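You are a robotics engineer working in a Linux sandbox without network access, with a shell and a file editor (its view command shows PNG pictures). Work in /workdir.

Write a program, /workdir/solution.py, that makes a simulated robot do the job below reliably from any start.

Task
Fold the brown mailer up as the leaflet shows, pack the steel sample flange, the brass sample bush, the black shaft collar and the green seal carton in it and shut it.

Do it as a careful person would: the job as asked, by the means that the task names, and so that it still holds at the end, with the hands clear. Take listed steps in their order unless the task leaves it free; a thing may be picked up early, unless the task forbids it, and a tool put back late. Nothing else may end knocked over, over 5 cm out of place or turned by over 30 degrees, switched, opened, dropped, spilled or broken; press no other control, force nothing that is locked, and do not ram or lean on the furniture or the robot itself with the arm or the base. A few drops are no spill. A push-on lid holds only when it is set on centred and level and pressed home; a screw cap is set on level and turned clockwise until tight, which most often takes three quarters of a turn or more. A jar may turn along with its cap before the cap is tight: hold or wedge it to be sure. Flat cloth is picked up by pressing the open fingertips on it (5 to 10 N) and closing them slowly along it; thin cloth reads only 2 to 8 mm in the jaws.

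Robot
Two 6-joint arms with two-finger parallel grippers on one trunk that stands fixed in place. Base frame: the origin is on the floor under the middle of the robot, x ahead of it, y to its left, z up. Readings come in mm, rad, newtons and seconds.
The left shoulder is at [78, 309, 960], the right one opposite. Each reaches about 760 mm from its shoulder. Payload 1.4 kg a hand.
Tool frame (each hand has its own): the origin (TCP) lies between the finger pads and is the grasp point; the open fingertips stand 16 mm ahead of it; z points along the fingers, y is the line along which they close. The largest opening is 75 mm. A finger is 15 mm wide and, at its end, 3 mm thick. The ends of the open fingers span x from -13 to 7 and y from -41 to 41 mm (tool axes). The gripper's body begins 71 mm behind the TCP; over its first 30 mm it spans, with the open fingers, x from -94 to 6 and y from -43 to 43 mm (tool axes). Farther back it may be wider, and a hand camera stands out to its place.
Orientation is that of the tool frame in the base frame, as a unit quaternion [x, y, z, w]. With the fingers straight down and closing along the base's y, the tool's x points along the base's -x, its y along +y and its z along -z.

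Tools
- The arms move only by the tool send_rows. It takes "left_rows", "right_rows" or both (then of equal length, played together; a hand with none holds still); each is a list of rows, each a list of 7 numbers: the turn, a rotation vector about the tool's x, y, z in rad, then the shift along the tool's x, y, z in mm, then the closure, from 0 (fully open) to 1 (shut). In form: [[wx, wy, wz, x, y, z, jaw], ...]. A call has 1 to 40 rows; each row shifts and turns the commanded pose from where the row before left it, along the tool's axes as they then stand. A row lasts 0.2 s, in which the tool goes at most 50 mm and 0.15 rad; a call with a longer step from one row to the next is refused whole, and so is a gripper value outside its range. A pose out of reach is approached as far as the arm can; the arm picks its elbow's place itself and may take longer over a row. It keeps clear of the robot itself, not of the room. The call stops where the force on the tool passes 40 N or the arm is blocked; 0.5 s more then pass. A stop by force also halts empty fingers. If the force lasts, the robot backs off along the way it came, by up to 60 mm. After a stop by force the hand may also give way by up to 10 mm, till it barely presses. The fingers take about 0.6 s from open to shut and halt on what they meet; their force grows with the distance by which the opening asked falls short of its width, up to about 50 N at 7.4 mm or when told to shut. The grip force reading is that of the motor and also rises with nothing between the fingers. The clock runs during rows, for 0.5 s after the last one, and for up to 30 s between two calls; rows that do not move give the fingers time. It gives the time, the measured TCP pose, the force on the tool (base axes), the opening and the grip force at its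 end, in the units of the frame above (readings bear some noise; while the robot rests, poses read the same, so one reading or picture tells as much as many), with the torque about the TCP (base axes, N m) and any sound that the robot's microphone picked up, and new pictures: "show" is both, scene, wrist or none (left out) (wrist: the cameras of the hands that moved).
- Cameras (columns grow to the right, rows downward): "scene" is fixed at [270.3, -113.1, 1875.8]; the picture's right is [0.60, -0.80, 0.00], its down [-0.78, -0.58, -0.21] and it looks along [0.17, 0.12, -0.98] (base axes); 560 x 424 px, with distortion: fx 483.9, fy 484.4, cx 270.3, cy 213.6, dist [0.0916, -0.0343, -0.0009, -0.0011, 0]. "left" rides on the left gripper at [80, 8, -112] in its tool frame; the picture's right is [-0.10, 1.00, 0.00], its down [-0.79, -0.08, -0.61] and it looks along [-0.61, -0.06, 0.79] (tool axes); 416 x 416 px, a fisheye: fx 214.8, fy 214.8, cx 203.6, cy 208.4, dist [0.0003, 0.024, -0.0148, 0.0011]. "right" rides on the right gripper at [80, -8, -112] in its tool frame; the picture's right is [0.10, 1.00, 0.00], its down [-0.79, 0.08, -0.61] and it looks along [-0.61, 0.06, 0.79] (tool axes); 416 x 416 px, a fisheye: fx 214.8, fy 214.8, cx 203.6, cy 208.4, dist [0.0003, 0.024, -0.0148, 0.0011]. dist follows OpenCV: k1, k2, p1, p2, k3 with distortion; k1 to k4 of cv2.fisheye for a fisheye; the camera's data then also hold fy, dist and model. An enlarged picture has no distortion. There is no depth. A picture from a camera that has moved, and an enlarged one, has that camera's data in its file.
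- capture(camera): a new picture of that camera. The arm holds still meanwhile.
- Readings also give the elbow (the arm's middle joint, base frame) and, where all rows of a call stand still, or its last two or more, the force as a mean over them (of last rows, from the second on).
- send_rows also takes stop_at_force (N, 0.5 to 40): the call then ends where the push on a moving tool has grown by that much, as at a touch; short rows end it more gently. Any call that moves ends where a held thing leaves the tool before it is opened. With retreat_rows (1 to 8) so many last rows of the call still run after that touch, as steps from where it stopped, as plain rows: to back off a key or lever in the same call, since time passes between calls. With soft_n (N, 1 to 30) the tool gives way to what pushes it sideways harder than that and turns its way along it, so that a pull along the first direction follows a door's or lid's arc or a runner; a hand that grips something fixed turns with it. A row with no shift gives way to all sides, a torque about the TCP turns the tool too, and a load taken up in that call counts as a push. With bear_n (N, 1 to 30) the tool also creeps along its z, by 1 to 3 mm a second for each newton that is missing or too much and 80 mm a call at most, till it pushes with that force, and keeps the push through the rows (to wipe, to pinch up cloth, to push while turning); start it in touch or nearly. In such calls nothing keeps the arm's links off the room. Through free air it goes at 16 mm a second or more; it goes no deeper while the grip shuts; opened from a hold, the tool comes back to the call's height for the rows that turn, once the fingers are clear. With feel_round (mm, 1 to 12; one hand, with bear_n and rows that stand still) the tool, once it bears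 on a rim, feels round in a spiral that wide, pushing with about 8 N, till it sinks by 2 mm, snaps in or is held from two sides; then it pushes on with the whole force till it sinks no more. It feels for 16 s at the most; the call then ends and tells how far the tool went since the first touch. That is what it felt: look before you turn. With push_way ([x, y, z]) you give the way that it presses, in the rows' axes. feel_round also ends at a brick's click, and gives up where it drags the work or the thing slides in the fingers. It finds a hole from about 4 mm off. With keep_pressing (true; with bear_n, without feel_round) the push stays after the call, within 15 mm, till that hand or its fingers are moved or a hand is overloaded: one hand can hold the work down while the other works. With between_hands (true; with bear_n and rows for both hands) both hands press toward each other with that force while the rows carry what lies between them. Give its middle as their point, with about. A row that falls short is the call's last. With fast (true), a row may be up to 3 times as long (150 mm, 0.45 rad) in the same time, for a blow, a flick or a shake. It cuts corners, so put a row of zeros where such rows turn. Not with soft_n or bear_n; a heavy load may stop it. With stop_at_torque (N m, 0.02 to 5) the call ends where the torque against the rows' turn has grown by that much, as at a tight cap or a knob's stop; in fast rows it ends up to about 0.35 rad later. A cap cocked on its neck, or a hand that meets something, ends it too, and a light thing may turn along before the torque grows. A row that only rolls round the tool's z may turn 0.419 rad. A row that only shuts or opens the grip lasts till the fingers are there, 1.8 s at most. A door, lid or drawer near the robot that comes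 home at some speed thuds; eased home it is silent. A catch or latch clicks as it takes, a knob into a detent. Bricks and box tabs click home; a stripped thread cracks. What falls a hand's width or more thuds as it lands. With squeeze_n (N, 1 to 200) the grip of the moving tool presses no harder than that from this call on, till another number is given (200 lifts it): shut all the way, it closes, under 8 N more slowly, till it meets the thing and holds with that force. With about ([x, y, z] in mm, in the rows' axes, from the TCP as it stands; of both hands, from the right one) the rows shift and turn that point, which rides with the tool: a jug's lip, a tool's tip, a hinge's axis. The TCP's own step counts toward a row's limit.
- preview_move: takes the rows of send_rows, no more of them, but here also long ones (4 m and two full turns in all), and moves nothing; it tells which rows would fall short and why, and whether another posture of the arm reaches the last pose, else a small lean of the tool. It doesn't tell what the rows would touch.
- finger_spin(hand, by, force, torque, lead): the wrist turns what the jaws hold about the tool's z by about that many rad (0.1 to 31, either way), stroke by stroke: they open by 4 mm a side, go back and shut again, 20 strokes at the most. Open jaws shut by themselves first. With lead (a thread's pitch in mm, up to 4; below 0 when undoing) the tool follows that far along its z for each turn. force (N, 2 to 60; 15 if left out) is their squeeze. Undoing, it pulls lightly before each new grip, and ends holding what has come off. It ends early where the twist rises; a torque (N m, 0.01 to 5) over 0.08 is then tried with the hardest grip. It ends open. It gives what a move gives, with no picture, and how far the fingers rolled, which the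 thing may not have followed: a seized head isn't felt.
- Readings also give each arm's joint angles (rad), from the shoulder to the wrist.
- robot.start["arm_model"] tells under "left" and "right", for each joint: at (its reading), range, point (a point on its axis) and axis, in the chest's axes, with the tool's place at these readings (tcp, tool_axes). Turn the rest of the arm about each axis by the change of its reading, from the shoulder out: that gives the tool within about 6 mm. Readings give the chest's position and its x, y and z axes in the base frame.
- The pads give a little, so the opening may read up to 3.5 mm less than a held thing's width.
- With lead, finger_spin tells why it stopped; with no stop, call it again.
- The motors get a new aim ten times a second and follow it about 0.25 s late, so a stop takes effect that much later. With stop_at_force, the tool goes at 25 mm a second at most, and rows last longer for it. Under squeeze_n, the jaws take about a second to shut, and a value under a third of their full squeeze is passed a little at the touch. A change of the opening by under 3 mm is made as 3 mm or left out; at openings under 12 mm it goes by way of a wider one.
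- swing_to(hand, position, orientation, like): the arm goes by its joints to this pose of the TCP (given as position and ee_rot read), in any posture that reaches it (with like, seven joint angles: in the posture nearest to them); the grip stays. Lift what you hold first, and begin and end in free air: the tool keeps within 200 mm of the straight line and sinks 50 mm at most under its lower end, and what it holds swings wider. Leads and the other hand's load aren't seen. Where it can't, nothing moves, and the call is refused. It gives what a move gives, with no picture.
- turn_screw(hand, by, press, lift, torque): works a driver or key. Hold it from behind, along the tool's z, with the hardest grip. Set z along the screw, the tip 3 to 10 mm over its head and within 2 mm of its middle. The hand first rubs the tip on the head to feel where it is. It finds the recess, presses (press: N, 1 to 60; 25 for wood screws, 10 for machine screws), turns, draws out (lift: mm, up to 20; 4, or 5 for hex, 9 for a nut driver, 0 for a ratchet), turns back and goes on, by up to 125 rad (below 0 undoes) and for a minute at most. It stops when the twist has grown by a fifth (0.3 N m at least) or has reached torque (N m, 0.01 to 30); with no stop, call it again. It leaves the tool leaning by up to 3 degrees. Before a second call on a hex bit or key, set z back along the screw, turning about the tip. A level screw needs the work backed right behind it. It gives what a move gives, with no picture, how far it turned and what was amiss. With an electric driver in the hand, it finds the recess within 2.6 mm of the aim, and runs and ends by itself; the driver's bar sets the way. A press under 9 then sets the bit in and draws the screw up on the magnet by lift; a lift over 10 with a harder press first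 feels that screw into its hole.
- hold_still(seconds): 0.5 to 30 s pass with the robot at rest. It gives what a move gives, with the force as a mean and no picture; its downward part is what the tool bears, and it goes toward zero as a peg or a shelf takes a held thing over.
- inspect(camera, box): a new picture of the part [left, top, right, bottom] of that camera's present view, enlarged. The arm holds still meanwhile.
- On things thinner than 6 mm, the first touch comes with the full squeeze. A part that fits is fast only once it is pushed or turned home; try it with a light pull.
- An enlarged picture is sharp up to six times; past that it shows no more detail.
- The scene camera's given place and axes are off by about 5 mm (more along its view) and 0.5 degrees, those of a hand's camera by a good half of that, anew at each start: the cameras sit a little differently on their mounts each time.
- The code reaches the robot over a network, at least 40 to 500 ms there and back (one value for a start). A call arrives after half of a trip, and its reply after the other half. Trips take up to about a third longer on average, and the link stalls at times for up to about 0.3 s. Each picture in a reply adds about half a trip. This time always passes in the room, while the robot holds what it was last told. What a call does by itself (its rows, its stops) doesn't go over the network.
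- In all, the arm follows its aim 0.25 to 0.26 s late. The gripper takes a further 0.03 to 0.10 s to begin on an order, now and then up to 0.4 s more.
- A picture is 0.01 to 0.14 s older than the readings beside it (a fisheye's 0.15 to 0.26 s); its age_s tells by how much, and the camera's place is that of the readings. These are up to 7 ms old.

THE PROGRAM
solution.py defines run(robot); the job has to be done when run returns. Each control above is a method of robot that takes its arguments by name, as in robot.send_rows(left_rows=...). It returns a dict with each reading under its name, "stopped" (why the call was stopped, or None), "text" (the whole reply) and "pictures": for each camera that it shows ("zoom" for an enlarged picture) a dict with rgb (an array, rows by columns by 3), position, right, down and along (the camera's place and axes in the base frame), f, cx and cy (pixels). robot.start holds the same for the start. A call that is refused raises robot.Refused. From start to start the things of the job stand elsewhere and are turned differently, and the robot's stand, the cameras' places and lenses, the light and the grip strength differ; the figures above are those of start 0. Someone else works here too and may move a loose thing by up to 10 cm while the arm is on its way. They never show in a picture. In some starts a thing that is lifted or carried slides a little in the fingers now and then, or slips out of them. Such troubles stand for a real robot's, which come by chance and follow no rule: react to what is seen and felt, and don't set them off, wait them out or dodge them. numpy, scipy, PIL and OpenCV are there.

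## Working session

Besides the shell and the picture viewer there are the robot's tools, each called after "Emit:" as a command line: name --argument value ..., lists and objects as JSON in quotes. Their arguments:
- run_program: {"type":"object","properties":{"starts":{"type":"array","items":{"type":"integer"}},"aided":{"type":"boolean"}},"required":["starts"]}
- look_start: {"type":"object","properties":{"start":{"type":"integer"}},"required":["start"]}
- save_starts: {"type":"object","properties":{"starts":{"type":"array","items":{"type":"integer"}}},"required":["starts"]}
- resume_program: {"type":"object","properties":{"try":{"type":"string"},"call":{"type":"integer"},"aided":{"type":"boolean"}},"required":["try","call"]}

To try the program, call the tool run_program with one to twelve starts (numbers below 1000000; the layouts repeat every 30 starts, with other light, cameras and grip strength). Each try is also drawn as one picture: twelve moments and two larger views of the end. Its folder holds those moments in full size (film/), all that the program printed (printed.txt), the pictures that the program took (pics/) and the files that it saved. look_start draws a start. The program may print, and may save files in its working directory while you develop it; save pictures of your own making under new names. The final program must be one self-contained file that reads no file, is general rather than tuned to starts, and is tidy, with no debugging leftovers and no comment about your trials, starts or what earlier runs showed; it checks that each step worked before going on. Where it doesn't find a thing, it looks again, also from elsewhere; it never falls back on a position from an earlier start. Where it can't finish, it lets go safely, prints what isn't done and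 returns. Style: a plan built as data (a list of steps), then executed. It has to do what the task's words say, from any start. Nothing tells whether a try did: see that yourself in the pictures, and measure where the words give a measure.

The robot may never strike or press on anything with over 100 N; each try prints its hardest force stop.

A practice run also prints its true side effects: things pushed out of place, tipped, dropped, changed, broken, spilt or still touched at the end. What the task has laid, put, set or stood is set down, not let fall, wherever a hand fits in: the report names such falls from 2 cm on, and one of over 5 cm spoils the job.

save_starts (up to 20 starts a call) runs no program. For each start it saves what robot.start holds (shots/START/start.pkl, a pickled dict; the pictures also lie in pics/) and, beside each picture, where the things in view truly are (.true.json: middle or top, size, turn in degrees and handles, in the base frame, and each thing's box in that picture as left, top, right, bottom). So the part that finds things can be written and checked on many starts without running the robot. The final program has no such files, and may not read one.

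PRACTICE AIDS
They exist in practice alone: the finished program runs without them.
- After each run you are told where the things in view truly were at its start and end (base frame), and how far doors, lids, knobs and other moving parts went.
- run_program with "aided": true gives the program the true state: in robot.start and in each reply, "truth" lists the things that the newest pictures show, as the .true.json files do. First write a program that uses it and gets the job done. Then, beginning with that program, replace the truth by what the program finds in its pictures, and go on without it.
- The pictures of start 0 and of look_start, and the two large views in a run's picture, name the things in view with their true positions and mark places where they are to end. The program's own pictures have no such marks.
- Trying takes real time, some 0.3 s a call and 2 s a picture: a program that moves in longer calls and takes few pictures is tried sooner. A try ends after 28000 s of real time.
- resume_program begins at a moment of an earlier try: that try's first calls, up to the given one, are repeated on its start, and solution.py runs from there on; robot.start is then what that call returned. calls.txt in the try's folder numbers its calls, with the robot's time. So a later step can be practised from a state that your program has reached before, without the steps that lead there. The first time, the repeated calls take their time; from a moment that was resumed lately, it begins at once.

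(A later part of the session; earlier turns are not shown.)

```bash
cd /workdir && cat src/e_fold.py
```

```text
# ---------------------------------------------------------------- front and back wall

def hook_edge(job, s, edge, inward, R, push):
    """Sets a fingertip on the table behind an edge of the blank and leans it on that edge."""
    at, p = finger(R, -inward, 75), edge - inward * 7
    job.swing({s: Aim(p + Z * 70, R, 75, at=at)})
    job.go({s: Aim(p + Z * 14, at=at)})
    job.go({s: [Aim(p, at=at), Aim(force=-Z * 2, at=at)]}, 8)
    p = job.arm[s].place() + inward * 10
    aims = [Aim(p, force=inward * f - Z * (3 - i / 2), at=at) for i, f in enumerate(np.linspace(3, push, 4)[1:])]
    job.go({s: aims, -s: job.brace(-s, inward * push / 2)}, 3, hold=1)
    return at, job.arm[s].place() - edge


def wall_push(job, name, u, height, angle):
    """A point on the outside of the front or back wall at that angle, and the way to push there."""
    side = 1 if name == 'back' else -1
    p, R = on_panel(name, (u, side * (51.5 + height), -2.5), {name: angle})
    return job.box.point(p), job.box.way(R[:, 2])


def bend_wall(job, s, name, u, rest, leans):
    """Pushes a wall from the angle at which it rests far past upright, so that it springs back to upright."""
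    path = []
    for a in np.linspace(rest, 142, 12):
        p, way = wall_push(job, name, u, 43, a)
        R = job.box.hand(11, s * np.interp(a, (95, 155), leans), 180)
        path.append((Aim(p, R), way, crease_moment(180, a) / 45 * np.clip((a - rest + 8) / (13 + .7 * rest), 0, 1)))
    job.sweep(s, path, 4, brace=.5)


def ease_wall(job, s, name):
    """Follows a bent wall as it springs back, and leaves it."""
    u, v, z = job.box.local(job.arm[s].place())
    height, aims = np.hypot(-s * v - 51.5, z), []
    for a in (130, 110, 90, 65):
        p, way = wall_push(job, name, u, height, a)
        aims.append(Aim(p, force=way * max(a - 80, 0) / 14))
    job.go({s: aims + [Aim(job.box.point(u, -s * 185, 85))]}, 15)


def fold_front(job):
    """The left hand holds the blank; the right lifts the front wall, bends it over and stays on it."""
    box, u = job.box, 25
    spot = box.point(u, 32, 3)
    job.swing({-1: Aim(spot + Z * 80, box.hand(10, -38, 180), 0)})
    job.go({-1: Aim(spot + Z * 11)})
    job.arm[-1].steady = -Z * 18
    job.go({-1: [Aim(spot), job.brace(-1, Z)]}, 8)
    if job.folds.get('front', 0) < 15:
        at, off = hook_edge(job, 1, box.point(u, -109, 0), box.way(Y), box.hand(5, 10, 180), 11)
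        path = []
        for a in np.arange(8, 65, 8):
            p, R = on_panel('front', vec(u, -109, 0) + off @ box.R, {'front': a})
            path.append((Aim(box.point(p), force=box.way(R[:, 1]) * 11, at=at), box.way(R[:, 2]),
                         crease_moment(180, a) / 43))
        job.sweep(1, path, 8, 8, brace=.5, settle=0)
        p = job.arm[1].place()
        job.go({1: [Aim(p, at=at), Aim(p + box.way(0, -45, 10), at=at)], -1: job.brace(-1, Z)})
    job.swing({1: Aim(box.point(u, -150, 60), box.hand(11, 55, 180), 0)})
    job.go({1: Aim(box.point(u, -128, 12))})
    job.go({1: [Aim(box.point(u, -118, 4)), Aim(box.point(u, -103, 4))]}, 8)
    bend_wall(job, 1, 'front', u, 18, (55, 45))
    p = job.arm[-1].place()
    job.arm[1].steady = job.box.way(0, 4.5, -15)
    job.go({1: Aim(job.arm[1].place(), force=job.arm[1].steady), -1: [Aim(p), Aim(p + Z * 50)]})
    job.go({-1: Aim(job.box.point(10, 200, 90))})
    job.look({'front': 142, 'right front ear': -15, 'left front ear': -15})
    job.need('front', 125)


def fold_back(job):
    """The left hand gets under the lid by its flap, raises the back wall with it and bends that over too."""
    box, u = job.box, 10
    at, off = hook_edge(job, -1, box.point(u, 260.5, 0), -box.way(Y), box.hand(5, -10, 180), 6.5)
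    path = []
    for a in np.linspace(0, 26, 9)[1:]:
        k = min(1, a / 15)
        p = on_panel('flap', (u, 260.5, 0), {'back': a, 'lid': 14 * k, 'flap': 6 * k})[0]
        way = unit(vec(u, 51.5, 1.5) - p)
        path.append((Aim(box.point(p) + off, force=box.way(way) * 6.5, at=at), box.way(np.cross(way, X)), 1.2 * k))
    job.sweep(-1, path, 4, brace=.5, settle=0)
    p = job.arm[-1].place()
    job.go({-1: [Aim(p, at=at), Aim(p + box.way(0, 70, 10), at=at)]}, 20)
    job.go({-1: Aim(box.point(u, 300, 70), box.hand(11, -55, 180), 0)})
    job.look({'back': 3, 'lid': 12, 'flap': 0})
    box = job.box
    if on_panel('flap', (0, 260, 0), job.folds)[0][2] < 18:
        raise Trouble('the lid has not come off the table')

    def round_crease(a, radius):
        return box.point(u, 51.5 + radius * cosd(a), 1.5 + radius * sind(a))
    job.go({-1: [Aim(box.point(u, 285, 12)), Aim(round_crease(3, 174))]}, 20)
    job.sweep(-1, [(Aim(round_crease(a, 176)), box.way(0, -sind(a), cosd(a)), crease_moment(180, .72 * a) / 176)
                   for a in np.arange(14, 113, 14)], 4, 25, brace=.5, settle=0)
    job.go({-1: [Aim(round_crease(a, 180)) for a in (95, 75, 55, 35)]
            + [Aim(round_crease(22, 190)), Aim(box.point(u, 130, 26))]}, 25)
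    bend_wall(job, -1, 'back', u, 40, (55, 40))
    job.go({-1: Aim(wall_push(job, 'back', u, 43, 149)[0], force=box.way(0, -6, -16))}, hold=2)
    job.hands.wait(15)
    ease_wall(job, -1, 'back')
    ease_wall(job, 1, 'front')
    job.swing({s: view(s, y=-s * 40) for s in SIDE})
    job.folds.update({name: -8 for name in PANELS if 'ear' in name})
    job.look({'front': 85, 'back': 80, 'lid': 0}, 25)
    job.need('front', 80)
    job.need('back', 65)


# ---------------------------------------------------------------- holding the mailer

def front_grip(box, s, lean, back=0., **aim):
    """The hand astride its end of the front wall, leaning outward."""
    p, R = on_panel('front', (s * 53, -85.5, 1.5), {'front': 88})
    R = box.R @ R @ axes((-s * sind(lean), cosd(lean), 0), (s, 0, 0))
    return Aim(box.point(p) - R[:, 2] * back, R, at=TCP, **aim)


def pinch(job, s, what, thickness=(.8, 6)):
    job.go({s: Aim(opening=0, at=job.arm[s].aim.at)}, hold=2, squeeze_n=200)
    if not thickness[0] < job.arm[s].opening < thickness[1]:
        raise Trouble('the %s is not in the fingers' % what)
    job.holds[s] = what


def hold_front(job, s, lean=28):
    """Holds the mailer down by its front wall with this hand."""
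    if job.holds[s] != 'front wall':
        job.free_hands()
        job.look({'front': job.folds['front']})
        job.swing({s: front_grip(Frame(job.box.o, job.box.yaw, TABLE + 35), s, lean, 50, opening=30)})
        job.go({s: front_grip(job.box, s, lean, 50)})
        job.go({s: front_grip(job.box, s, lean)}, 15)
        pinch(job, s, 'front wall')
    job.go({s: front_grip(job.box, s, lean, force=-Z * 14)})
    job.look({'front': 88})


def turn_mailer(job):
    """Takes the mailer by its front wall and turns that toward the robot."""
    if job.holds[-1] != 'front wall':
        job.swing({1: aside(1)})
        job.go({-1: [Aim(job.box.point(-145, 170, 150), job.box.hand(10, -20, 110), 30), Aim(job.box.point(-145, 0, 150)),
                     Aim(job.box.point(-110, -55, 130), job.box.hand(15, -10, 130))]})
        job.go({-1: [front_grip(Frame(job.box.o, job.box.yaw, TABLE + 30), -1, 28, 50), front_grip(job.box, -1, 28, 50)]})
        job.go({-1: front_grip(job.box, -1, 28)}, 15)
        pinch(job, -1, 'front wall')
    for _ in range(3):
        box = job.box
        shift, turn = WORK_PLACE.o - box.o, wrap(WORK_PLACE.yaw - box.yaw)
        if norm(shift) < 10 and abs(turn) < 4:
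            return
        way = [Frame(box.o + shift * t, box.yaw + turn * t, TABLE + 2 * (t < 1)) for t in np.linspace(0, 1, 10)[1:]]
        job.go({-1: [front_grip(place, -1, 28) for place in way]}, hold=2)
        job.swing({1: view(1)})
        job.box = WORK_PLACE
        job.look(slip=20)
    raise Trouble('the mailer does not follow the hand')


# ---------------------------------------------------------------- ears and side walls

def fold_ear(job, s, wall):
    """Pushes an ear round with the shut fingers, far past square."""
    box, name, side = job.box, '%s %s ear' % (SIDE[s], wall), 1 if wall == 'back' else -1

    def hand(a):
        if wall == 'front':
            return box.hand(-s * 50, 0, 90 - s * 90)
        inward, backward, camera = [np.interp(a, (-8, 40, 60, 80, 100, 125, 155), x) for x in (
            (54, 57, 56, 53, 47, 38, 20), (0, 0, 22, 38, 47, 53, 51), (-8, -8, 10, 30, 30, 15, 10))]
        return box.hand(-s * inward, backward, 270 - s * camera)

    def spot(a, off=0.):
        point = s * 118, side * (51.5 + np.interp(a, (90, 148), (22, 16))), -3.5 - off
        sway = 10 * cosd(a) * np.clip(a / 13, 0, 1)
        p, R = on_panel(name, point, {**job.folds, name: a, 'back': job.folds['back'] + sway})
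        return box.point(p), box.way(R[:, 2])
    begin = job.folds.get(name, 0) - 4
    p = spot(begin, 12)[0]
    job.swing({s: Aim(p + box.way(s * 55, 4 * side, 50), hand(begin), 0)})
    job.go({s: [Aim(p + box.way(s * 30, 4 * side, 5)), Aim(p)]}, 20)
    path = [(Aim(spot(a)[0], hand(a)), spot(a)[1], .8 * crease_moment(52, a) / 28) for a in np.linspace(begin + 6, 156, 12)]
    job.sweep(s, path, 3)
    job.go({s: [Aim(spot(a)[0], hand(a + 15), force=spot(a)[1] * (a - 80) / 45) for a in (130, 110)]
            + [Aim(spot(88, 6)[0], hand(100)), Aim(spot(88, 30)[0] + box.way(0, -side * 12, 22))]}, 15)
    job.folds[name] = 82


def fold_ears(job, s):
    hold_front(job, -s)
    names = ['%s %s ear' % (SIDE[s], wall) for wall in ('back', 'front')]
    for wall, name in zip(('back', 'front'), names):
        if job.folds.get(name, 0) < 50:
            fold_ear(job, s, wall)
    job.stand_back(s)
    job.look({name: job.folds[name] for name in ['back'] + names})
    for name in names:
        job.need(name, 45)


def roll_point(job, s, outer, top, inner, along, v=0., off=-3.5):
    """A point outside the inner wall with the side folded so; the way to push there, and the way along the wall."""
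    side = SIDE[s]
    folds = {side + ' outer': outer, side + ' top': top, side + ' inner': inner}
    p, R = on_panel(side + ' inner', (s * (158.1 + along), v, off), folds)
    return job.box.point(p), job.box.way(R[:, 2]), job.box.way(s * R[:, 0])


def raise_side(job, s):
    """The holding hand tips the mailer; the other gets under this side and pushes it up."""
    hold_front(job, -s, 14)
    box, side, held, v = job.box, SIDE[s], job.arm[-s].aim, -15
    tip, pivot = box.R @ rot(Y, -s * 9) @ box.R.T, box.point(-s * 93, 0, 0)
    job.swing({s: Aim(box.point(s * 250, v, 60), box.hand(-s * 54, 0, 270), 0)})
    job.go({-s: Aim(pivot + tip @ (held.p - pivot), tip @ held.R, at=TCP), s: Aim(box.point(s * 240, v, 16))})
    job.go({s: [Aim(box.point(s * 225, v, 9)), Aim(box.point(s * 194, v, 9))]}, 15)
    job.go({-s: [Aim(held.p, held.R, at=TCP), held]})
    path = []
    for outer in np.linspace(12, 90, 8):
        p, way, _ = roll_point(job, s, outer, min(outer / 2, 12), 5, 35, v)
        path.append((Aim(p), way, crease_moment(105, outer) / 100))
    job.sweep(s, path, 4, 18)
    job.go({s: [Aim(roll_point(job, s, outer, 8, 2, 35, v)[0]) for outer in (70, 50, 30)]
            + [Aim(box.point(s * 235, v, 70))]}, 20)
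    job.stand_back(s)
    job.folds.update({side + ' top': 4, side + ' inner': 0, side + ' front ear': 84, side + ' back ear': 80})
    job.look({side + ' outer': 45, 'back': job.folds['back']})
    job.need(side + ' outer', 32)


def wing_grip(box, s, back, lid, off=0., **aim):
    R = box.hand(-s * 50, -min(15, 90 - back - lid), 90 - s * 90)
    p, inward = on_panel('lid', (s * 70, 166, 1.5), {'back': back, 'lid': lid})[0], box.way(-s * 42, 0, 0)
    return Aim(box.point(p) - R[:, 2] * off, R, at=inward @ R, **aim)


def hold_wing(job, s):
    """Takes the lid by a wing, and by that holds the back wall upright and the mailer down."""
    if job.holds[s] != 'wing':
        job.free_hands()
        job.look({'back': job.folds['back']})
        box, back, lid = job.box, job.folds['back'], job.folds['lid']
        job.swing({s: wing_grip(box, s, back, lid, 70, opening=50)})
        job.go({s: wing_grip(box, s, back, lid)}, 20)
        pinch(job, s, 'wing')
        job.go({s: [wing_grip(box, s, a, b, force=box.way(0, -f, -n))
                    for a, b, f, n in ((back, lid, 0, 8), ((back + 91) / 2, -3, 1, 10), (91, -7, 2, 13))]}, 10, hold=2)
    job.look({'back': 89, 'lid': 0})
    job.need('back', 82)


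def roll_hand(job, s, lean):
    return job.box.hand(-s * lean, 27, 270)


def lock_tab(job, s):
    """Draws the inner wall down between lightly shut fingers till its tab clicks into the slot."""
    p, job.hands.heard = job.arm[s].place(), ''
    job.go({s: Aim(p, opening=0)}, hold=4, squeeze_n=7)
    for push in (16, 24):
        job.go({s: Aim(p, force=-Z * push)}, hold=3)
        if 'click' in job.hands.heard:
            job.go({s: Aim(job.arm[s].place(), force=-Z * 12)}, hold=2, squeeze_n=200)
            return True
    return False


def roll_side(job, s):
    """Rolls the inner wall over the ears with one finger, pinches it to the outer wall and locks it."""
    if job.holds[-s] != 'side wall':
        hold_wing(job, -s)
    box, side, arm, v = job.box, SIDE[s], job.arm[s], -16
    inward = box.way(-s, 0, 0)

    def lean_on(which, p, lean, opening, force=(0, 0, 0)):
        R = roll_hand(job, s, lean)
        return Aim(p, R, opening, force, finger(R, which * inward, opening))
    job.swing({s: lean_on(1, box.point(s * 225, v, 125), 40, 75)})
    job.go({s: [lean_on(1, box.point(s * 205, v, 70), 40, 75), lean_on(1, box.point(s * 175, v, 62), 40, 75)]})
    path = []
    for outer, top, inner, opening, lean in ((48, 4, 0, 75, 40), (64, 6, 2, 75, 28), (80, 9, 4, 75, 20), (90, 20, 6, 75, 20),
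                                             (90, 35, 9, 75, 24), (90, 48, 12, 75, 28), (90, 60, 24, 75, 32),
                                             (90, 68, 36, 70, 35), (90, 72, 43, 66, 36), (90, 75, 48, 62, 36)):
        p, way, along = roll_point(job, s, outer, top, inner, 32, v, -2)
        push = crease_moment(97, top) / 48
        path.append((lean_on(1, p, lean, opening, along * push * .6 * (inner > 20)), way, push))
    job.sweep(s, path, 2, settle=0)
    job.go({s: lean_on(1, arm.aim.p, 36, 45, arm.aim.force)})
    p = arm.place(finger(arm.aim.R, -inward, 45))
    job.go({s: [lean_on(-1, p, 29, 38, -Z * 2), lean_on(-1, p, 20, 32, -Z * 2)]})
    p = box.point(s * 89.8, v + 3, 20)
    for _ in range(3):
        job.go({s: Aim(p + inward * 9, roll_hand(job, s, -2), 28)}, 6)
        job.go({s: [Aim(p + inward * 6, roll_hand(job, s, 0), 22), Aim(p + inward * 3, roll_hand(job, s, 5), 16),
                    Aim(p, roll_hand(job, s, 9), 8)]}, 3, hold=2, squeeze_n=200)
        if arm.opening < 12:
            break
    job.go({s: Aim(p, roll_hand(job, s, 2))})
    if not lock_tab(job, s):
        raise Trouble('the tab has not clicked')
    job.holds[s] = 'side wall'
    job.folds.update({side + ' outer': 90, side + ' top': 82, side + ' inner': 98, side + ' front ear': 90,
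                      side + ' back ear': 90, 'front': 88, 'back': 89})
    job.let_go(-s)
    job.stand_back(-s)
    job.look()
```

```bash
cd /workdir && cat src/b_vision.py dev/gaps.py dev/dry2.py dev/v.py; cat /tmp/t.py
```

```text
# ---------------------------------------------------------------- seeing

def project(cam, points):
    d = vec(points) - cam['position']
    x, y, z = d @ cam['right'], d @ cam['down'], d @ cam['along']
    if cam.get('model') == 'fisheye':
        r = np.hypot(x, y) + 1e-9
        t = np.minimum(np.arctan2(r, z), 1.6)
        gain = t * np.polyval([*cam['dist'][::-1], 1], t * t) / r
        x, y = x * gain, y * gain
    else:
        x, y = x / np.maximum(z, 1), y / np.maximum(z, 1)
        if cam.get('model') == 'radial':
            k1, k2, p1, p2, _ = cam['dist']
            r2 = np.minimum(x * x + y * y, 2)
            gain = 1 + k1 * r2 + k2 * r2 * r2
            x, y = x * gain + 2 * p1 * x * y + p2 * (r2 + 2 * x * x), y * gain + p1 * (r2 + 2 * y * y) + 2 * p2 * x * y
    return np.stack([x * cam['f'] + cam['cx'], y * cam.get('fy', cam['f']) + cam['cy']], -1)


def moved_camera(cam, shift, R):
    turned = {k: R @ cam[k] for k in ('right', 'down', 'along', 'axes') if k in cam}
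    return {**cam, **turned, 'position': cam['position'] + shift}


def with_colours(picture):
    """The picture, rid of its colour cast, with maps of what is card (+1) and what is table (-1)."""
    rgb = cv2.GaussianBlur(picture['rgb'].astype(np.float32), (0, 0), .7) + 6
    warmth = np.log(rgb[..., 0] / rgb[..., 2])
    brown = (warmth > .15) & (warmth < .8) & (rgb[..., 0] > 110)
    if brown.sum() > 1500:
        rgb[..., 2] *= np.exp(np.clip(np.median(warmth[brown]) - .42, -.25, .25))
        warmth = np.log(rgb[..., 0] / rgb[..., 2])
    card = (warmth > .2) & (rgb[..., 0] > 45)
    table = (warmth < -.3) & (rgb[..., 2] > 60) | (warmth < .02) & (rgb[..., 2] > 115)
    cam = {k: vec(v) if k in ('position', 'right', 'down', 'along') else v for k, v in picture.items()}
    return {**cam, 'smooth': rgb, 'warmth': warmth, 'red less blue': rgb[..., 0] - rgb[..., 2],
            'sign': card.astype(np.float32) - table}


def edge_samples(outline):
    """A ring of points round a panel, and points with tangents along its plain edges."""
    ring, points, tangents = [], [], []
    for a, b in zip(outline, np.roll(outline, -1, 0)):
        n = max(1, int(norm(b - a) / 5))
        ring += [a + (b - a) * t for t in np.arange(5) / 5]
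        points += [a + (b - a) * (i + .5) / n for i in range(n)]
        tangents += [unit(b - a)] * n
    ring, points, tangents = [np.c_[x, np.zeros(len(x))] for x in (ring, points, tangents)]
    u, v = np.abs(points[:, 0]), points[:, 1]
    notch, tab = (u < 14) & (v < -108), (u > 212) & (np.abs(v) < 13)
    return ring, points[~notch & ~tab], tangents[~notch & ~tab]


EDGES = {name: edge_samples(panel.outline) for name, panel in PANELS.items()}


def card_mask(cam, box, folds, scale=1):
    """The pixels that the mailer covers."""
    mask = np.zeros(np.multiply(cam['rgb'].shape[:2], scale), np.uint8)
    for name, (R, t) in folded(folds).items():
        faces = [project(cam, box.point((EDGES[name][0] + z * Z) @ R.T + t)) for z in (0, 3)]
        a, b = [np.round(((np.clip(f, -3000, 3000) + .5) * scale - .5) * 8).astype(np.int32) for f in faces]
        for polygon in (a, b, *np.stack([a, np.roll(a, 1, 0), np.roll(b, 1, 0), b], 1)):
            cv2.fillPoly(mask, [polygon], 1, shift=3)
    return mask


def agreement(cam, box, folds):
    """Brown less blue pixels under the mailer: greatest where the model is right."""
    return float(cam['sign'][card_mask(cam, box, folds) > 0].sum())


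def silhouette(cam, box, folds):
    """Panel, point of the blank, pixel and outward normal along the mailer's outline in the picture."""
    mask, rows = card_mask(cam, box, folds, 3), []
    for name, (R, t) in folded(folds).items():
        for z in (0, 3):
            points = EDGES[name][1] + z * Z
            pixel = project(cam, box.point(points @ R.T + t))
            along = project(cam, box.point((points + EDGES[name][2]) @ R.T + t)) - pixel
            normal = along[:, ::-1] * (1, -1) / (np.linalg.norm(along, axis=1, keepdims=True) + 1e-9)
            rows += [(np.full(len(points), name, 'U16'), points, pixel, s * normal) for s in (1, -1)]
    names, points, pixel, normal = [np.concatenate(x) for x in zip(*rows)]

    def covered(d):
        return map_coordinates(mask, ((pixel + normal * d + .5) * 3 - .5).T[::-1], order=0, cval=2)
    keep = (covered(.7) == 0) & (covered(3) == 0) & (covered(-.7) == 1)
    return names[keep], points[keep], pixel[keep], normal[keep]


def find_edges(cam, pixel, normal, reach):
    """How far along each normal the nearest step from card to table lies; infinite where there is none."""
    t = np.arange(-reach - 3, reach + 3.1, .5)
    where = (pixel[:, None] + normal[:, None] * t[:, None]).transpose(2, 0, 1)[::-1]
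    sign, level = [map_coordinates(cam[k], where, order=1) for k in ('sign', 'red less blue')]
    middle = (level[:, :-11] + level[:, 11:]) / 2
    a, b = level[:, 5:-6] - middle, level[:, 6:-5] - middle
    step = (sign[:, :-11] > .5) & (sign[:, 11:] < -.5) & (a > 0) & (b <= 0)
    s = np.where(step, t[5:-6] + .5 * a / np.maximum(a - b, 1e-6), np.inf)
    return s[np.arange(len(s)), np.abs(s).argmin(1)]


Fit = namedtuple('Fit', 'cams box folds change cover edges')


def fit_outline(cams, box, folds, box_spread, fold_spread, cam_spread, reaches):
    """Adjusts the mailer's place, its creases and the cameras, each within its spread, to the outline seen."""
    names = list(fold_spread)
    first = 3 + len(names)
    loads = [1 + cam.get('load', 0) / 8 for cam in cams]
    spread = np.r_[box_spread[0], box_spread, list(fold_spread.values()), np.outer(loads, np.repeat(cam_spread, 3)).ravel()]
    x = np.zeros(len(spread))

    def model(x):
        views = [moved_camera(c, e[:3], turn_by(np.radians(e[3:]))) for c, e in zip(cams, x[first:].reshape(-1, 6))]
        bent = {n: folds.get(n, 0) + d for n, d in zip(names, x[3:])}
        return views, Frame(box.o[:2] + x[:2], box.yaw + x[2]), {**folds, **bent}

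    def misses(x):
        views, place, bent = model(x)
        placed, out = folded(bent), []
        for cam, (groups, points, goal, normal) in zip(views, seen):
            where = np.zeros_like(points)
            for name, group in groups.items():
                where[group] = points[group] @ placed[name][0].T + placed[name][1]
            out.append(((project(cam, place.point(where)) - goal) * normal).sum(1))
        return np.concatenate(out)

    for reach in reaches:
        views, place, bent = model(x)
        seen = []
        for cam in views:
            panel, points, pixel, normal = silhouette(cam, place, bent)
            s = find_edges(cam, pixel, normal, reach)
            ok = np.isfinite(s)
            seen.append(({n: panel[ok] == n for n in set(panel[ok])}, points[ok],
                         pixel[ok] + normal[ok] * s[ok, None], normal[ok]))
        miss = misses(x)
        slope = np.stack([(misses(x + .05 * e) - miss) / .05 for e in np.eye(len(x))], 1)
        d = np.zeros(len(x))
        for _ in range(6):
            weight = .25 / ((reach / 5) ** 2 + (miss + slope @ d) ** 2)
            info = slope.T @ (slope * weight[:, None]) + np.diag(spread ** -2.)
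            d = -np.linalg.solve(info, slope.T @ (weight * miss) + x / spread ** 2)
        x += d
    return Fit(*model(x), x, np.linalg.inv(info), int((np.abs(misses(x)) < 1).sum()))


def aimed_at_blank(cam, box):
    """The camera turned so that the flat blank falls roughly where the picture has it."""
    mask = card_mask(cam, box, {}).astype(np.float32)
    pattern = 2 * mask - cv2.dilate(mask, np.ones((15, 15)))
    score = cv2.matchTemplate(np.pad(cam['sign'], 45), pattern, cv2.TM_CCORR)
    dx, dy = np.subtract(cv2.minMaxLoc(score)[3], 45) / cam['f']
    return moved_camera(cam, 0, turn_by(cam['right'] * dy - cam['down'] * dx))


def find_blank(cams):
    """Searches the whole table for the flat blank."""
    cell = 4
    xs, ys = np.meshgrid(np.arange(-40, 920, cell), np.arange(-560, 560, cell))
    ground = np.stack([xs, ys, np.full(xs.shape, TABLE + 3)], -1)
    plan = sum(cv2.remap(c['sign'], project(c, ground).astype(np.float32), None, cv2.INTER_LINEAR) for c in cams)
    best = (-np.inf,)
    for yaw in range(-180, 180, 4):
        mask = np.zeros((141, 141), np.float32)
        for panel in PANELS.values():
            cv2.fillPoly(mask, [np.round(panel.outline @ rot(Z, yaw)[:2, :2].T / cell + 70).astype(np.int32)], 1)
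        score = cv2.matchTemplate(plan, 2 * mask - cv2.dilate(mask, np.ones((11, 11))), cv2.TM_CCORR)
        _, top, _, (i, j) = cv2.minMaxLoc(score)
        best = max(best, (top, xs[j + 70, i + 70], ys[j + 70, i + 70], yaw))
    return Frame(best[1:3], best[3])


def ring(radius, z):
    return [(radius * cosd(a), radius * sind(a), z) for a in range(0, 360, 15)]


Sample = namedtuple('Sample', 'width height shape')
SAMPLES = {
    'steel sample flange': Sample(48, 19, vec(ring(24, 0) + ring(24, 6) + ring(13, 19))),
    'brass sample bush': Sample(34, 20, vec(ring(17, 0) + ring(17, 20))),
    'black shaft collar': Sample(40, 18, vec(ring(20, 0) + ring(20, 18))),
    'green seal carton': Sample(38, 19, vec([(u, v, z) for u in (-28, 28) for v in (-19, 19) for z in (0, 19)]))}
CARTON = 'green seal carton'


def ground_point(cam, pixel, z):
    """The point at height z that a pixel shows."""
    p = vec(*cam['position'][:2], z) + cam['along'] * (1, 1, 0) * 100
    for _ in range(12):
        here = project(cam, p)
        step = np.linalg.lstsq((project(cam, p + np.eye(3)[:2]) - here).T, pixel - here, rcond=None)[0]
        p[:2] += step * min(1, 150 / (norm(step) + 1e-9))
    return p


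def name_by_colour(colours, table):
    hue = np.log(colours[:, [0, 2]] / colours[:, [1]])
    if np.mean((hue[:, 0] < -.25) & (hue[:, 1] < -.18)) > .1:
        return CARTON
    if np.mean((hue[:, 0] > -.05) & (hue[:, 1] < -.55)) > .25:
        return 'brass sample bush'
    return 'black shaft collar' if np.percentile(colours[:, 1], 75) < .7 * table[1] else 'steel sample flange'


def rim_of(points):
    """Evenly spread points round the convex hull of some pixels, with their outward normals."""
    hull = cv2.convexHull(points.astype(np.float32))[:, 0]
    side = np.roll(hull, -1, 0) - hull
    length = np.linalg.norm(side, axis=1) + 1e-9
    along = (np.arange(48) + .5) / 48 * length.sum()
    i = np.searchsorted(np.cumsum(length), along)
    way = side[i] / length[i, None]
    return hull[i] + way * (along - np.cumsum(length)[i] + length[i])[:, None], way[:, ::-1] * (1, -1)


def fit_sample(cam, name, place):
    """Slides a sample's shape onto the edges in the picture. Gives its place and the share of its rim that is seen."""
    x = vec(*place.o[:2], place.yaw)

    def pixels(x):
        return project(cam, Frame(x[:2], x[2], place.o[2]).point(SAMPLES[name].shape))
    for reach in (6, 4, 3, 2, 2):
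        rim, normal = rim_of(pixels(x))
        t = np.arange(-reach - 1, reach + 1.1, .25)
        where = (rim[:, None] + normal[:, None] * t[:, None]).transpose(2, 0, 1)[::-1]
        colour = np.stack([map_coordinates(cam['smooth'][..., k], where, order=1) for k in range(3)], -1)
        odd = np.minimum(np.linalg.norm(colour - colour[:, -1:], axis=2), 110)
        step = odd[:, :-8] - odd[:, 8:]
        miss, seen = -t[4:-4][step.argmax(1)], step.max(1) > 14
        reach_now = (pixels(x) @ normal.T).max(0)
        slope = np.stack([((pixels(x + .3 * e) @ normal.T).max(0) - reach_now) / .3 for e in np.eye(3)], 1)
        slope = np.c_[slope, np.ones(len(slope))]
        d = np.zeros(4)
        for _ in range(5):
            weight = seen / (1 + ((miss + slope @ d) / (reach / 3)) ** 2)
            d = -np.linalg.solve(slope.T @ (slope * weight[:, None]) + np.diag([.02, .02, .02, 5]), slope.T @ (weight * miss))
        x += d[:3] * (1, 1, name == CARTON)
    return Frame(x[:2], wrap(2 * x[2]) / 2, place.o[2]), float(np.mean(seen & (np.abs(miss + slope @ d) < 1)))


def find_samples(cam, z=TABLE):
    """The samples that a picture shows, by name: place, and share of the rim that is seen."""
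    rgb, found = cam['smooth'], {}
    hue = np.log(rgb[..., [0, 2]] / rgb[..., [1]])
    blue = (cam['sign'] < 0) & (cam['warmth'] < -.15) & (hue[..., 1] > -.05)
    if blue.sum() < 500:
        return found
    table = np.median(rgb[blue], 0)
    weight = cv2.blur(blue.astype(np.float32), (61, 61))[..., None] + 1e-3
    near = (cv2.blur(rgb * blue[..., None], (61, 61)) + 1e-3 * table) / weight
    shade = np.log(rgb / near)
    other = (np.ptp(shade, axis=2) > .22) | (shade[..., 2] < -.6) | (shade[..., 0] > .3)
    if (cam['sign'] > 0).sum() > 2000:
        other &= np.linalg.norm(hue - np.median(hue[cam['sign'] > 0], 0), axis=2) > .17
    disc = cv2.getStructuringElement(cv2.MORPH_ELLIPSE, (5, 5))
    other = cv2.morphologyEx(other.astype(np.uint8), cv2.MORPH_OPEN, disc)
    for contour in cv2.findContours(other, cv2.RETR_LIST, cv2.CHAIN_APPROX_NONE)[0]:
        if not 40 < -cv2.contourArea(contour, True) < 9000:
            continue
        inside = cv2.fillConvexPoly(np.zeros_like(other), cv2.convexHull(contour), 1)
        around = cv2.dilate(inside, np.ones((9, 9))) > cv2.dilate(inside, np.ones((3, 3)))
        centre = ground_point(cam, (contour[:, 0].min(0) + contour[:, 0].max(0)) / 2, z + 10)
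        if np.mean((blue | (cam['sign'] > 0))[around]) < .5 or not (200 < centre[0] < 850 and abs(centre[1]) < 700):
            continue
        name = name_by_colour(rgb[inside > 0], table)
        for yaw in range(0, 180, 30) if name == CARTON else (0,):
            place, seen = fit_sample(cam, name, Frame(centre, yaw, z))
            if seen > found.get(name, (None, .6))[1]:
                found[name] = place, seen
    return found

# helpers for static clearance studies: exec after setting sys.argv
import sys;sys.argv=sys.argv[:1]
__name__='x'
exec(open('/workdir/dev/dry2.py').read())
START=pickle.load(open('/workdir/shots/14/start.pkl','rb'));ARM={s:Arm(n,START) for s,n in SIDE.items()};BOX=WORK_PLACE
def gaps(s,p,R,opening,folds,at=TIP,box=None,zmax=4):
    box=box or BOX;c=cloud(SIDE[s],jaw_for(opening));c=c[c[:,2]<zmax];P=box.local(p+(c-at)@R.T);g=panel_gap(P,folds);g['table']=P[:,2].min();return g
def margin(s,p,R,at=TIP):
    q,e,l=ARM[s].solve(p,R,at);return np.minimum(q-ARM[s].range[:,0],ARM[s].range[:,1]-q).min()-e/10-l/10,q
def show(g,lim=12): return ' '.join('%s:%.0f'%(AB.get(k,k),v) for k,v in sorted(g.items(),key=lambda x:x[1]) if v<lim)
from scipy.ndimage import distance_transform_edt
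LO=vec(-200,-170,-9);CELL=1.5;SHAPE=(267,200,160)
def field(f,skip=()):
    occ=np.zeros(SHAPE,bool)
    for n,(R,t) in folded(f).items():
        if n in skip: continue
        o=PANELS[n].outline;g=np.stack(np.meshgrid(np.arange(o[:,0].min(),o[:,0].max()+.1,1),np.arange(o[:,1].min(),o[:,1].max()+.1,1)),-1).reshape(-1,2)
        g=g[[cv2.pointPolygonTest(o.astype(np.float32),tuple(map(float,x)),False)>=0 for x in g]]
        i=np.round((np.c_[g,np.full(len(g),1.5)]@R.T+t-LO)/CELL).astype(int);i=i[((i>=0)&(i<SHAPE)).all(1)];occ[tuple(i.T)]=1
    occ[:,:,:6]=1
    return (distance_transform_edt(~occ)*CELL-1.5).astype(np.float32)
def fgap(F,P): return map_coordinates(F,((P-LO)/CELL).T,order=1,mode='nearest')
LOCKED={'front':88.5,'back':90,'lid':-2,**{f'{s} {k}':v for s in('left','right') for k,v in(('outer',90),('top',82),('inner',98),('front ear',90),('back ear',90))}}
# dry2.py script [start] [-v]: kinematic dry run of src + hooks + script; prints worst margins per step (or per call with -v)
import sys,json,glob,pickle
sys.path.insert(0,'/workdir/dev')
import geo
from scipy.spatial import cKDTree
DRY=True
for f in sorted(glob.glob('/workdir/src/*.py'))+['/workdir/dev/hooks.py']: exec(compile(open(f).read(),f,'exec'))
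def seg(a,b,n=12): return a+np.linspace(0,1,n)[:,None]*(b-a)
RAD=np.r_[[60]*12,[47]*12,[47]*12]
def links(P): return np.vstack([seg(P[2],P[3]),seg(P[3],P[4]),seg(P[4],P[5])])
def guard(Pa,Pb): return (np.linalg.norm(links(Pa)[:,None]-links(Pb)[None],axis=2)-RAD[:,None]-RAD[None]).min()
_H={}
def cloud(h,jaw):
    k=(h,round(jaw*15))
    if k not in _H:
        H=geo.hand(h,k[1]/15);f=H['fing'];g=37.5*(1-k[1]/15);t=np.interp(-f[:,2],[-16,5,20,48],[3,7,12,24]);f[1::4,1]=-g-0*t[1::4];f[2::4,1]=g+t[2::4];f[3::4,1]=-g-t[3::4]
        _H[k]=np.vstack(list(H.values())+[geo.cyl((-44,0,-135),(-44,0,-200),38)])
    return _H[k]
def panel_gap(P,ang):
    o={}
    for n,(R,t) in folded(ang).items():
        Q=(P-t)@R;poly=PANELS[n].outline;lo,hi=poly.min(0),poly.max(0)
        Q=Q[(np.abs(Q[:,2])<30)&(Q[:,:2]>lo-25).all(1)&(Q[:,:2]<hi+25).all(1)]
        if not len(Q): continue
        e=np.roll(poly,-1,0)-poly;r=Q[:,None,:2]-poly[None]
        s=np.clip((r*e).sum(2)/(e*e).sum(1),0,1);d=np.linalg.norm(r-s[...,None]*e,axis=2).min(1)
        c=e[:,0]*r[...,1]-e[:,1]*r[...,0];ins=(c>=0).all(1)|(c<=0).all(1)
        o[n]=np.hypot(np.where(ins,0,d),Q[:,2]-1.5).min()-1.5
    return o
V='-v' in sys.argv;LOW=[];worst={}
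class Fake:
    Refused=Exception
    def __init__(s,n):
        s.start=pickle.load(open(f'/workdir/shots/{n}/start.pkl','rb'));s.start['truth']=json.load(open(f'/workdir/shots/{n}/pics/000_scene.true.json'))['things']
    def capture(s,camera): return s.start
def _dry_send(self,poses,hold,**kw):
    m=dict(guard=999,hands=99,table=999,minx=999,maxx=0,joint=9,lean=0);pg={};job=D.job
    for i in range(len(next(iter(poses.values())))):
        P={};C={}
        for s,a in self.arm.items():
            if s in poses:
                a.told=poses[s][i][:2];a.jaw=poses[s][i][2];a.q=a.track.pop(0);a.reading=a.nominal(a.q)[:2];a.opening=max(75*(1-a.jaw),getattr(a,'thick',2))
                m['joint']=min(m['joint'],np.minimum(a.q-a.range[:,0],a.range[:,1]-a.q).min());a.qc=a.qcs.pop(0)
            p,R,_=a.true(a.q);c=cloud(a.name,getattr(a,'jaw',0));C[s]=p+c@R.T;P[s]=a.nominal(getattr(a,'qc',a.q))[2]
            if s in poses:
                body=C[s][c[:,2]<2];m['table']=min(m['table'],body[:,2].min()-720);LOW.append(body[body[:,2]<748][::5,:2])
                m['minx']=min(m['minx'],(a.told[0]+c@a.told[1].T)[:,0].min(),P[s][3,0]-10);m['maxx']=max(m['maxx'],C[s][:,0].max())
                if job.box and job.folds and (V or Free[0]):
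                    for n,d in panel_gap(job.box.local(body),job.folds).items(): pg[a.name[0]+'.'+AB.get(n,n)]=min(pg.get(a.name[0]+'.'+AB.get(n,n),99),d)
        m['guard']=min(m['guard'],guard(P[1],P[-1]));m['hands']=min(m['hands'],cKDTree(C[1][::3]).query(C[-1][::3],distance_upper_bound=99)[0].min())
    m['lean']=Lean[0];Lean[0]=0;self.heard+='click'
    bad=m['guard']<35 or m['hands']<12 or m['minx']<190 or m['joint']<.12 or m['lean']>1 or m['maxx']>620 or (Free[0] and (m['table']<35 or min(pg.values(),default=99)<8))
    fr=[f for f in traceback.extract_stack() if '/src/' in f.filename and 'c_motion' not in f.filename or f.filename.endswith('script')]
    if V or bad: print('  %s%s %s'%('~' if Free[0] else '',''.join(SIDE[s][0] for s in poses),'/'.join('%s:%d'%(f.name,f.lineno) for f in fr[-2:])),'g%.0f h%.0f t%.0f x%.0f..%.0f j%.2f l%.0f'%tuple(m.values()),' '.join('%s:%.0f'%x for x in pg.items() if x[1]<8),'<<<' if bad and V else '')
Free=[0];Lean=[0]
_cmd=Arm.command
def command(self,q,aim):
    r=_cmd(self,q,aim);self.__dict__.setdefault('track',[]).append(q+BACKLASH*self.way)
    self.__dict__.setdefault('qcs',[]).append(q+self.true(q,aim.at)[2][:3].T@aim.force/1000/STIFFNESS)
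    if not Free[0] or norm(self.true(q,aim.at)[0]-aim.p)<3: Lean[0]=max(Lean[0],np.degrees(norm(turn_of(self.true(q)[1]@aim.R.T))))
    return r
Arm.command=command;Hands.send=_dry_send;Hands.wait=lambda s,t:0;Hands.picture=lambda s,h:None
_swing=Hands.swing
def swing(self,*a,**k):
    Free[0]=1;_swing(self,*a,**k);Free[0]=0
Hands.swing=swing
def _dlook(self,doubtful={},*a,**k): self.folds={**self.folds,**doubtful};return []
Job.look=_dlook
def search_blank(job,cams): job.box=job.box or Frame(D.box[:2],D.box[2])
def sight_of_blank(*a): return 0
Arm.learn=lambda s,x:np.zeros(9);Arm.corrected=lambda s,c:c
_drag=drag
def drag(job,middle,turn):
    _drag(job,middle,turn);yaw=job.box.yaw+.85*turn;job.box=Frame(middle-rot(Z,yaw)@(0,45,0),yaw)
if __name__=='__main__':
    exec(compile(open(sys.argv[1]).read(),'script','exec'))
    run(Fake(int(sys.argv[2]) if len(sys.argv)>2 and sys.argv[2]!='-v' else 14))
import sys,json,glob,pickle,time
from PIL import Image
for f in sorted(glob.glob('/workdir/src/*.py')): exec(open(f).read())
np.set_printoptions(precision=1,suppress=True,linewidth=200)
def n3(v): return ','.join('%.0f'%x for x in v)
def start(s): return pickle.load(open(f'/workdir/shots/{s}/start.pkl','rb')),json.load(open(f'/workdir/shots/{s}/pics/000_scene.true.json'))['things']
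def true_mf(truth):
    m=[x for x in truth if x['name']=='brown mailer'][0];return Frame(m['centre'],m['yaw'])
def overlay(cam,box,folds,S=2):
    im=cv2.resize(cam['rgb'],None,fx=S,fy=S,interpolation=cv2.INTER_CUBIC)
    for c in silhouette(cam,box,folds)[2]: cv2.circle(im,tuple(np.round((c+.5)*S-.5).astype(int).tolist()),1,(255,0,0),-1)
    return im
def sheet(ims,cols):
    h=max(i.shape[0] for i in ims);w=max(i.shape[1] for i in ims);W=Image.new('RGB',(w*cols,h*-(-len(ims)//cols)))
    for i,m in enumerate(ims): W.paste(Image.fromarray(m),(i%cols*w,i//cols*h))
    W.save('/tmp/a.png')
def looks(run): return pickle.load(open(glob.glob(f'/workdir/runs/{run}*/looks.pkl')[0],'rb'))
def relook(L,**kw):
    c,cams,before,doubt,ang,tb,res=L;job=Job.__new__(Job);job.box=Frame(*before[:2]);job.folds=dict(before[2]);cs=dict(zip((1,-1),map(with_colours,cams)))
    class H: picture=staticmethod(lambda s:cs[s])
    job.hands=H;out=job.look(doubt,**kw);return job,out
exec(open('/workdir/dev/gaps.py').read())
import itertools
from scipy.optimize import minimize
F=field(LOCKED,('base',));F0=F.copy()
IT={'flange':(-1,26,24,19,15.5),'bush':(-1,34,17,20,13),'collar':(1,40,20,18,12.5),'carton':(1,38,0,19,12.5)}
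def thin(h,w):
    c=cloud(h,jaw_for(w));g=w/2;f=c[c[:,2]>-54].copy();t=np.interp(-f[:,2],[-16,5,20,48],[3,7,12,24]);f[:,1]=np.sign(f[:,1])*np.minimum(g+t,44)
    b=c[c[:,2]<=-54].copy();b[:,1]=np.clip(b[:,1],-44,44)
    return np.vstack([np.unique(f.round(1),axis=0),b[::2]])-vec(0,0,11)
def run_opt(order,cw,seed):
    CL={n:thin(SIDE[IT[n][0]],(cw if n=='carton' else IT[n][1])+9) for n in IT};rng=np.random.default_rng(seed)
    def sd(n,x,P):
        d=P[:,:2]-x[:2];z=P[:,2]-3
        if n=='carton':
            q=np.abs(d@rot(Z,x[2])[:2,:2])-((28,19) if cw==38 else (19,28));r=np.hypot(*np.maximum(q,0).T)+np.minimum(q.max(1),0);o=[(r,z-19)]
        else: r=np.hypot(*d.T);o=[(r-24,z-6),(r-13,z-19)] if n=='flange' else [(r-IT[n][2],z-IT[n][3])]
        return np.min([np.hypot(np.maximum(a,0),np.maximum(b,0))+np.minimum(np.maximum(a,b),0) for a,b in o],0)
    A=np.radians(np.arange(0,360,15));CIR=np.c_[np.cos(A),np.sin(A)];SQ=CIR/np.abs(CIR).max(1)[:,None]
    def rim(n,x):
        o=CIR*IT[n][2] if n!='carton' else (SQ*((28,19) if cw==38 else (19,28)))@rot(Z,x[2])[:2,:2].T
        return np.c_[o+x[:2],np.full(24,5)]
    def parts(x):
        x=x.reshape(4,4);o={}
        for i,n in enumerate(order):
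            u,v,b,l=x[i];R=rot(Z,b)@rot(Y,l)@axes(-Z,X);P=CL[n]@R.T+(u,v,3+IT[n][4])
            o[n+' box']=fgap(F,P[P[:,2]>22]).min();r=rim(n,x[i])
            o[n+' lim']=min((84 if n=='flange' else 79)-np.abs(r[:,0]).max(),r[:,1].min()+44,51-r[:,1].max())
            lo,hi=(205,400) if IT[n][0]>0 else (140,335)
            o[n+' rng']=min(b-lo+8,hi-b+8,l-LMIN+8,58-l)
            low=P[P[:,2]<40]
            for j in range(i): o[n+'|'+order[j]]=min(sd(order[j],x[j],r).min(),sd(order[j],x[j],low).min()+2)
        return o
    def cost(x): g=vec(list(parts(x).values()));return np.log(np.exp(-g/1.).sum())
    x=np.concatenate([(IT[n][0]*rng.uniform(0,55),rng.uniform(-15,30),270+IT[n][0]*rng.uniform(-40,100),rng.uniform(15,45)) for n in order]);c=cost(x);sig=6
    for k in range(1800):
        y=x.copy();i=rng.integers(4);y[4*i:4*i+4]+=rng.normal(size=4)*sig*(1,.7,2.5,1)*(rng.random(4)<.6) if 0 else rng.normal(size=4)*sig*vec(1,.7,2.5,1)*(rng.random(4)<.6);d=cost(y)
        if d<c: x,c=y,d
        sig=8*(1-k/1800)**2+.4
    p=parts(x);return min(p.values()),order,cw,x.reshape(4,4).round().astype(int).tolist(),{k:round(float(v)) for k,v in p.items() if v<min(p.values())+2}
LMIN=0
from multiprocessing import Pool
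jobs=[(o,cw,s) for s,o in enumerate(list(itertools.permutations(IT))*2) for cw in (38,56)]
with Pool(2) as P: R=P.starmap(run_opt,jobs)
for r in sorted(R,key=lambda r:-r[0])[:10]: print('%.1f'%r[0],*r[1:4])
```

```bash
cd /workdir && sed -i "s/^import itertools/__name__='__main__'\nimport itertools/" /tmp/t.py && cp /tmp/t.py dev/packopt.py && (OMP_NUM_THREADS=1 timeout 560 python3 dev/packopt.py > /tmp/packopt.txt 2>&1; cat /tmp/packopt.txt)
```

```text
-0.2 ('collar', 'flange', 'bush', 'carton') 38 [[29, 31, 271, 50], [-41, -14, 271, 23], [-23, 28, 270, 49], [14, -16, 270, 21]]
-0.4 ('carton', 'bush', 'flange', 'collar') 38 [[13, -10, 286, 37], [-24, 29, 281, 51], [-52, -10, 175, 11], [55, 26, 349, -1]]
-0.5 ('flange', 'bush', 'collar', 'carton') 38 [[-40, -14, 342, 8], [-56, 33, 181, 21], [-7, 29, 348, 9], [45, -3, 360, 2]]
-0.6 ('flange', 'collar', 'carton', 'bush') 56 [[-52, -10, 176, 10], [37, 28, 266, 49], [27, -15, 271, 41], [-15, 33, 179, 51]]
-0.6 ('flange', 'collar', 'bush', 'carton') 56 [[-54, -12, 179, 1], [20, 15, 270, 42], [-33, 29, 269, 49], [23, 16, 278, 43]]
-0.7 ('flange', 'bush', 'collar', 'carton') 56 [[-37, -15, 342, 6], [-56, 33, 181, 21], [-2, 24, 359, 28], [48, 0, 360, 11]]
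-0.7 ('collar', 'bush', 'carton', 'flange') 38 [[40, 25, 266, 51], [-62, -27, 180, 1], [43, 25, 353, 32], [-23, 15, 270, 43]]
-0.7 ('bush', 'collar', 'flange', 'carton') 38 [[-13, 31, 200, 29], [36, 3, 360, 13], [-48, -7, 175, 12], [36, 7, 270, 38]]
-0.9 ('collar', 'bush', 'flange', 'carton') 38 [[43, 5, 360, 12], [-30, 0, 270, 33], [-29, 0, 182, 35], [45, 10, 258, 40]]
-0.9 ('flange', 'bush', 'carton', 'collar') 56 [[-55, 13, 180, 8], [-4, -10, 170, 47], [-5, -7, 365, 53], [32, 27, 252, 52]]
```

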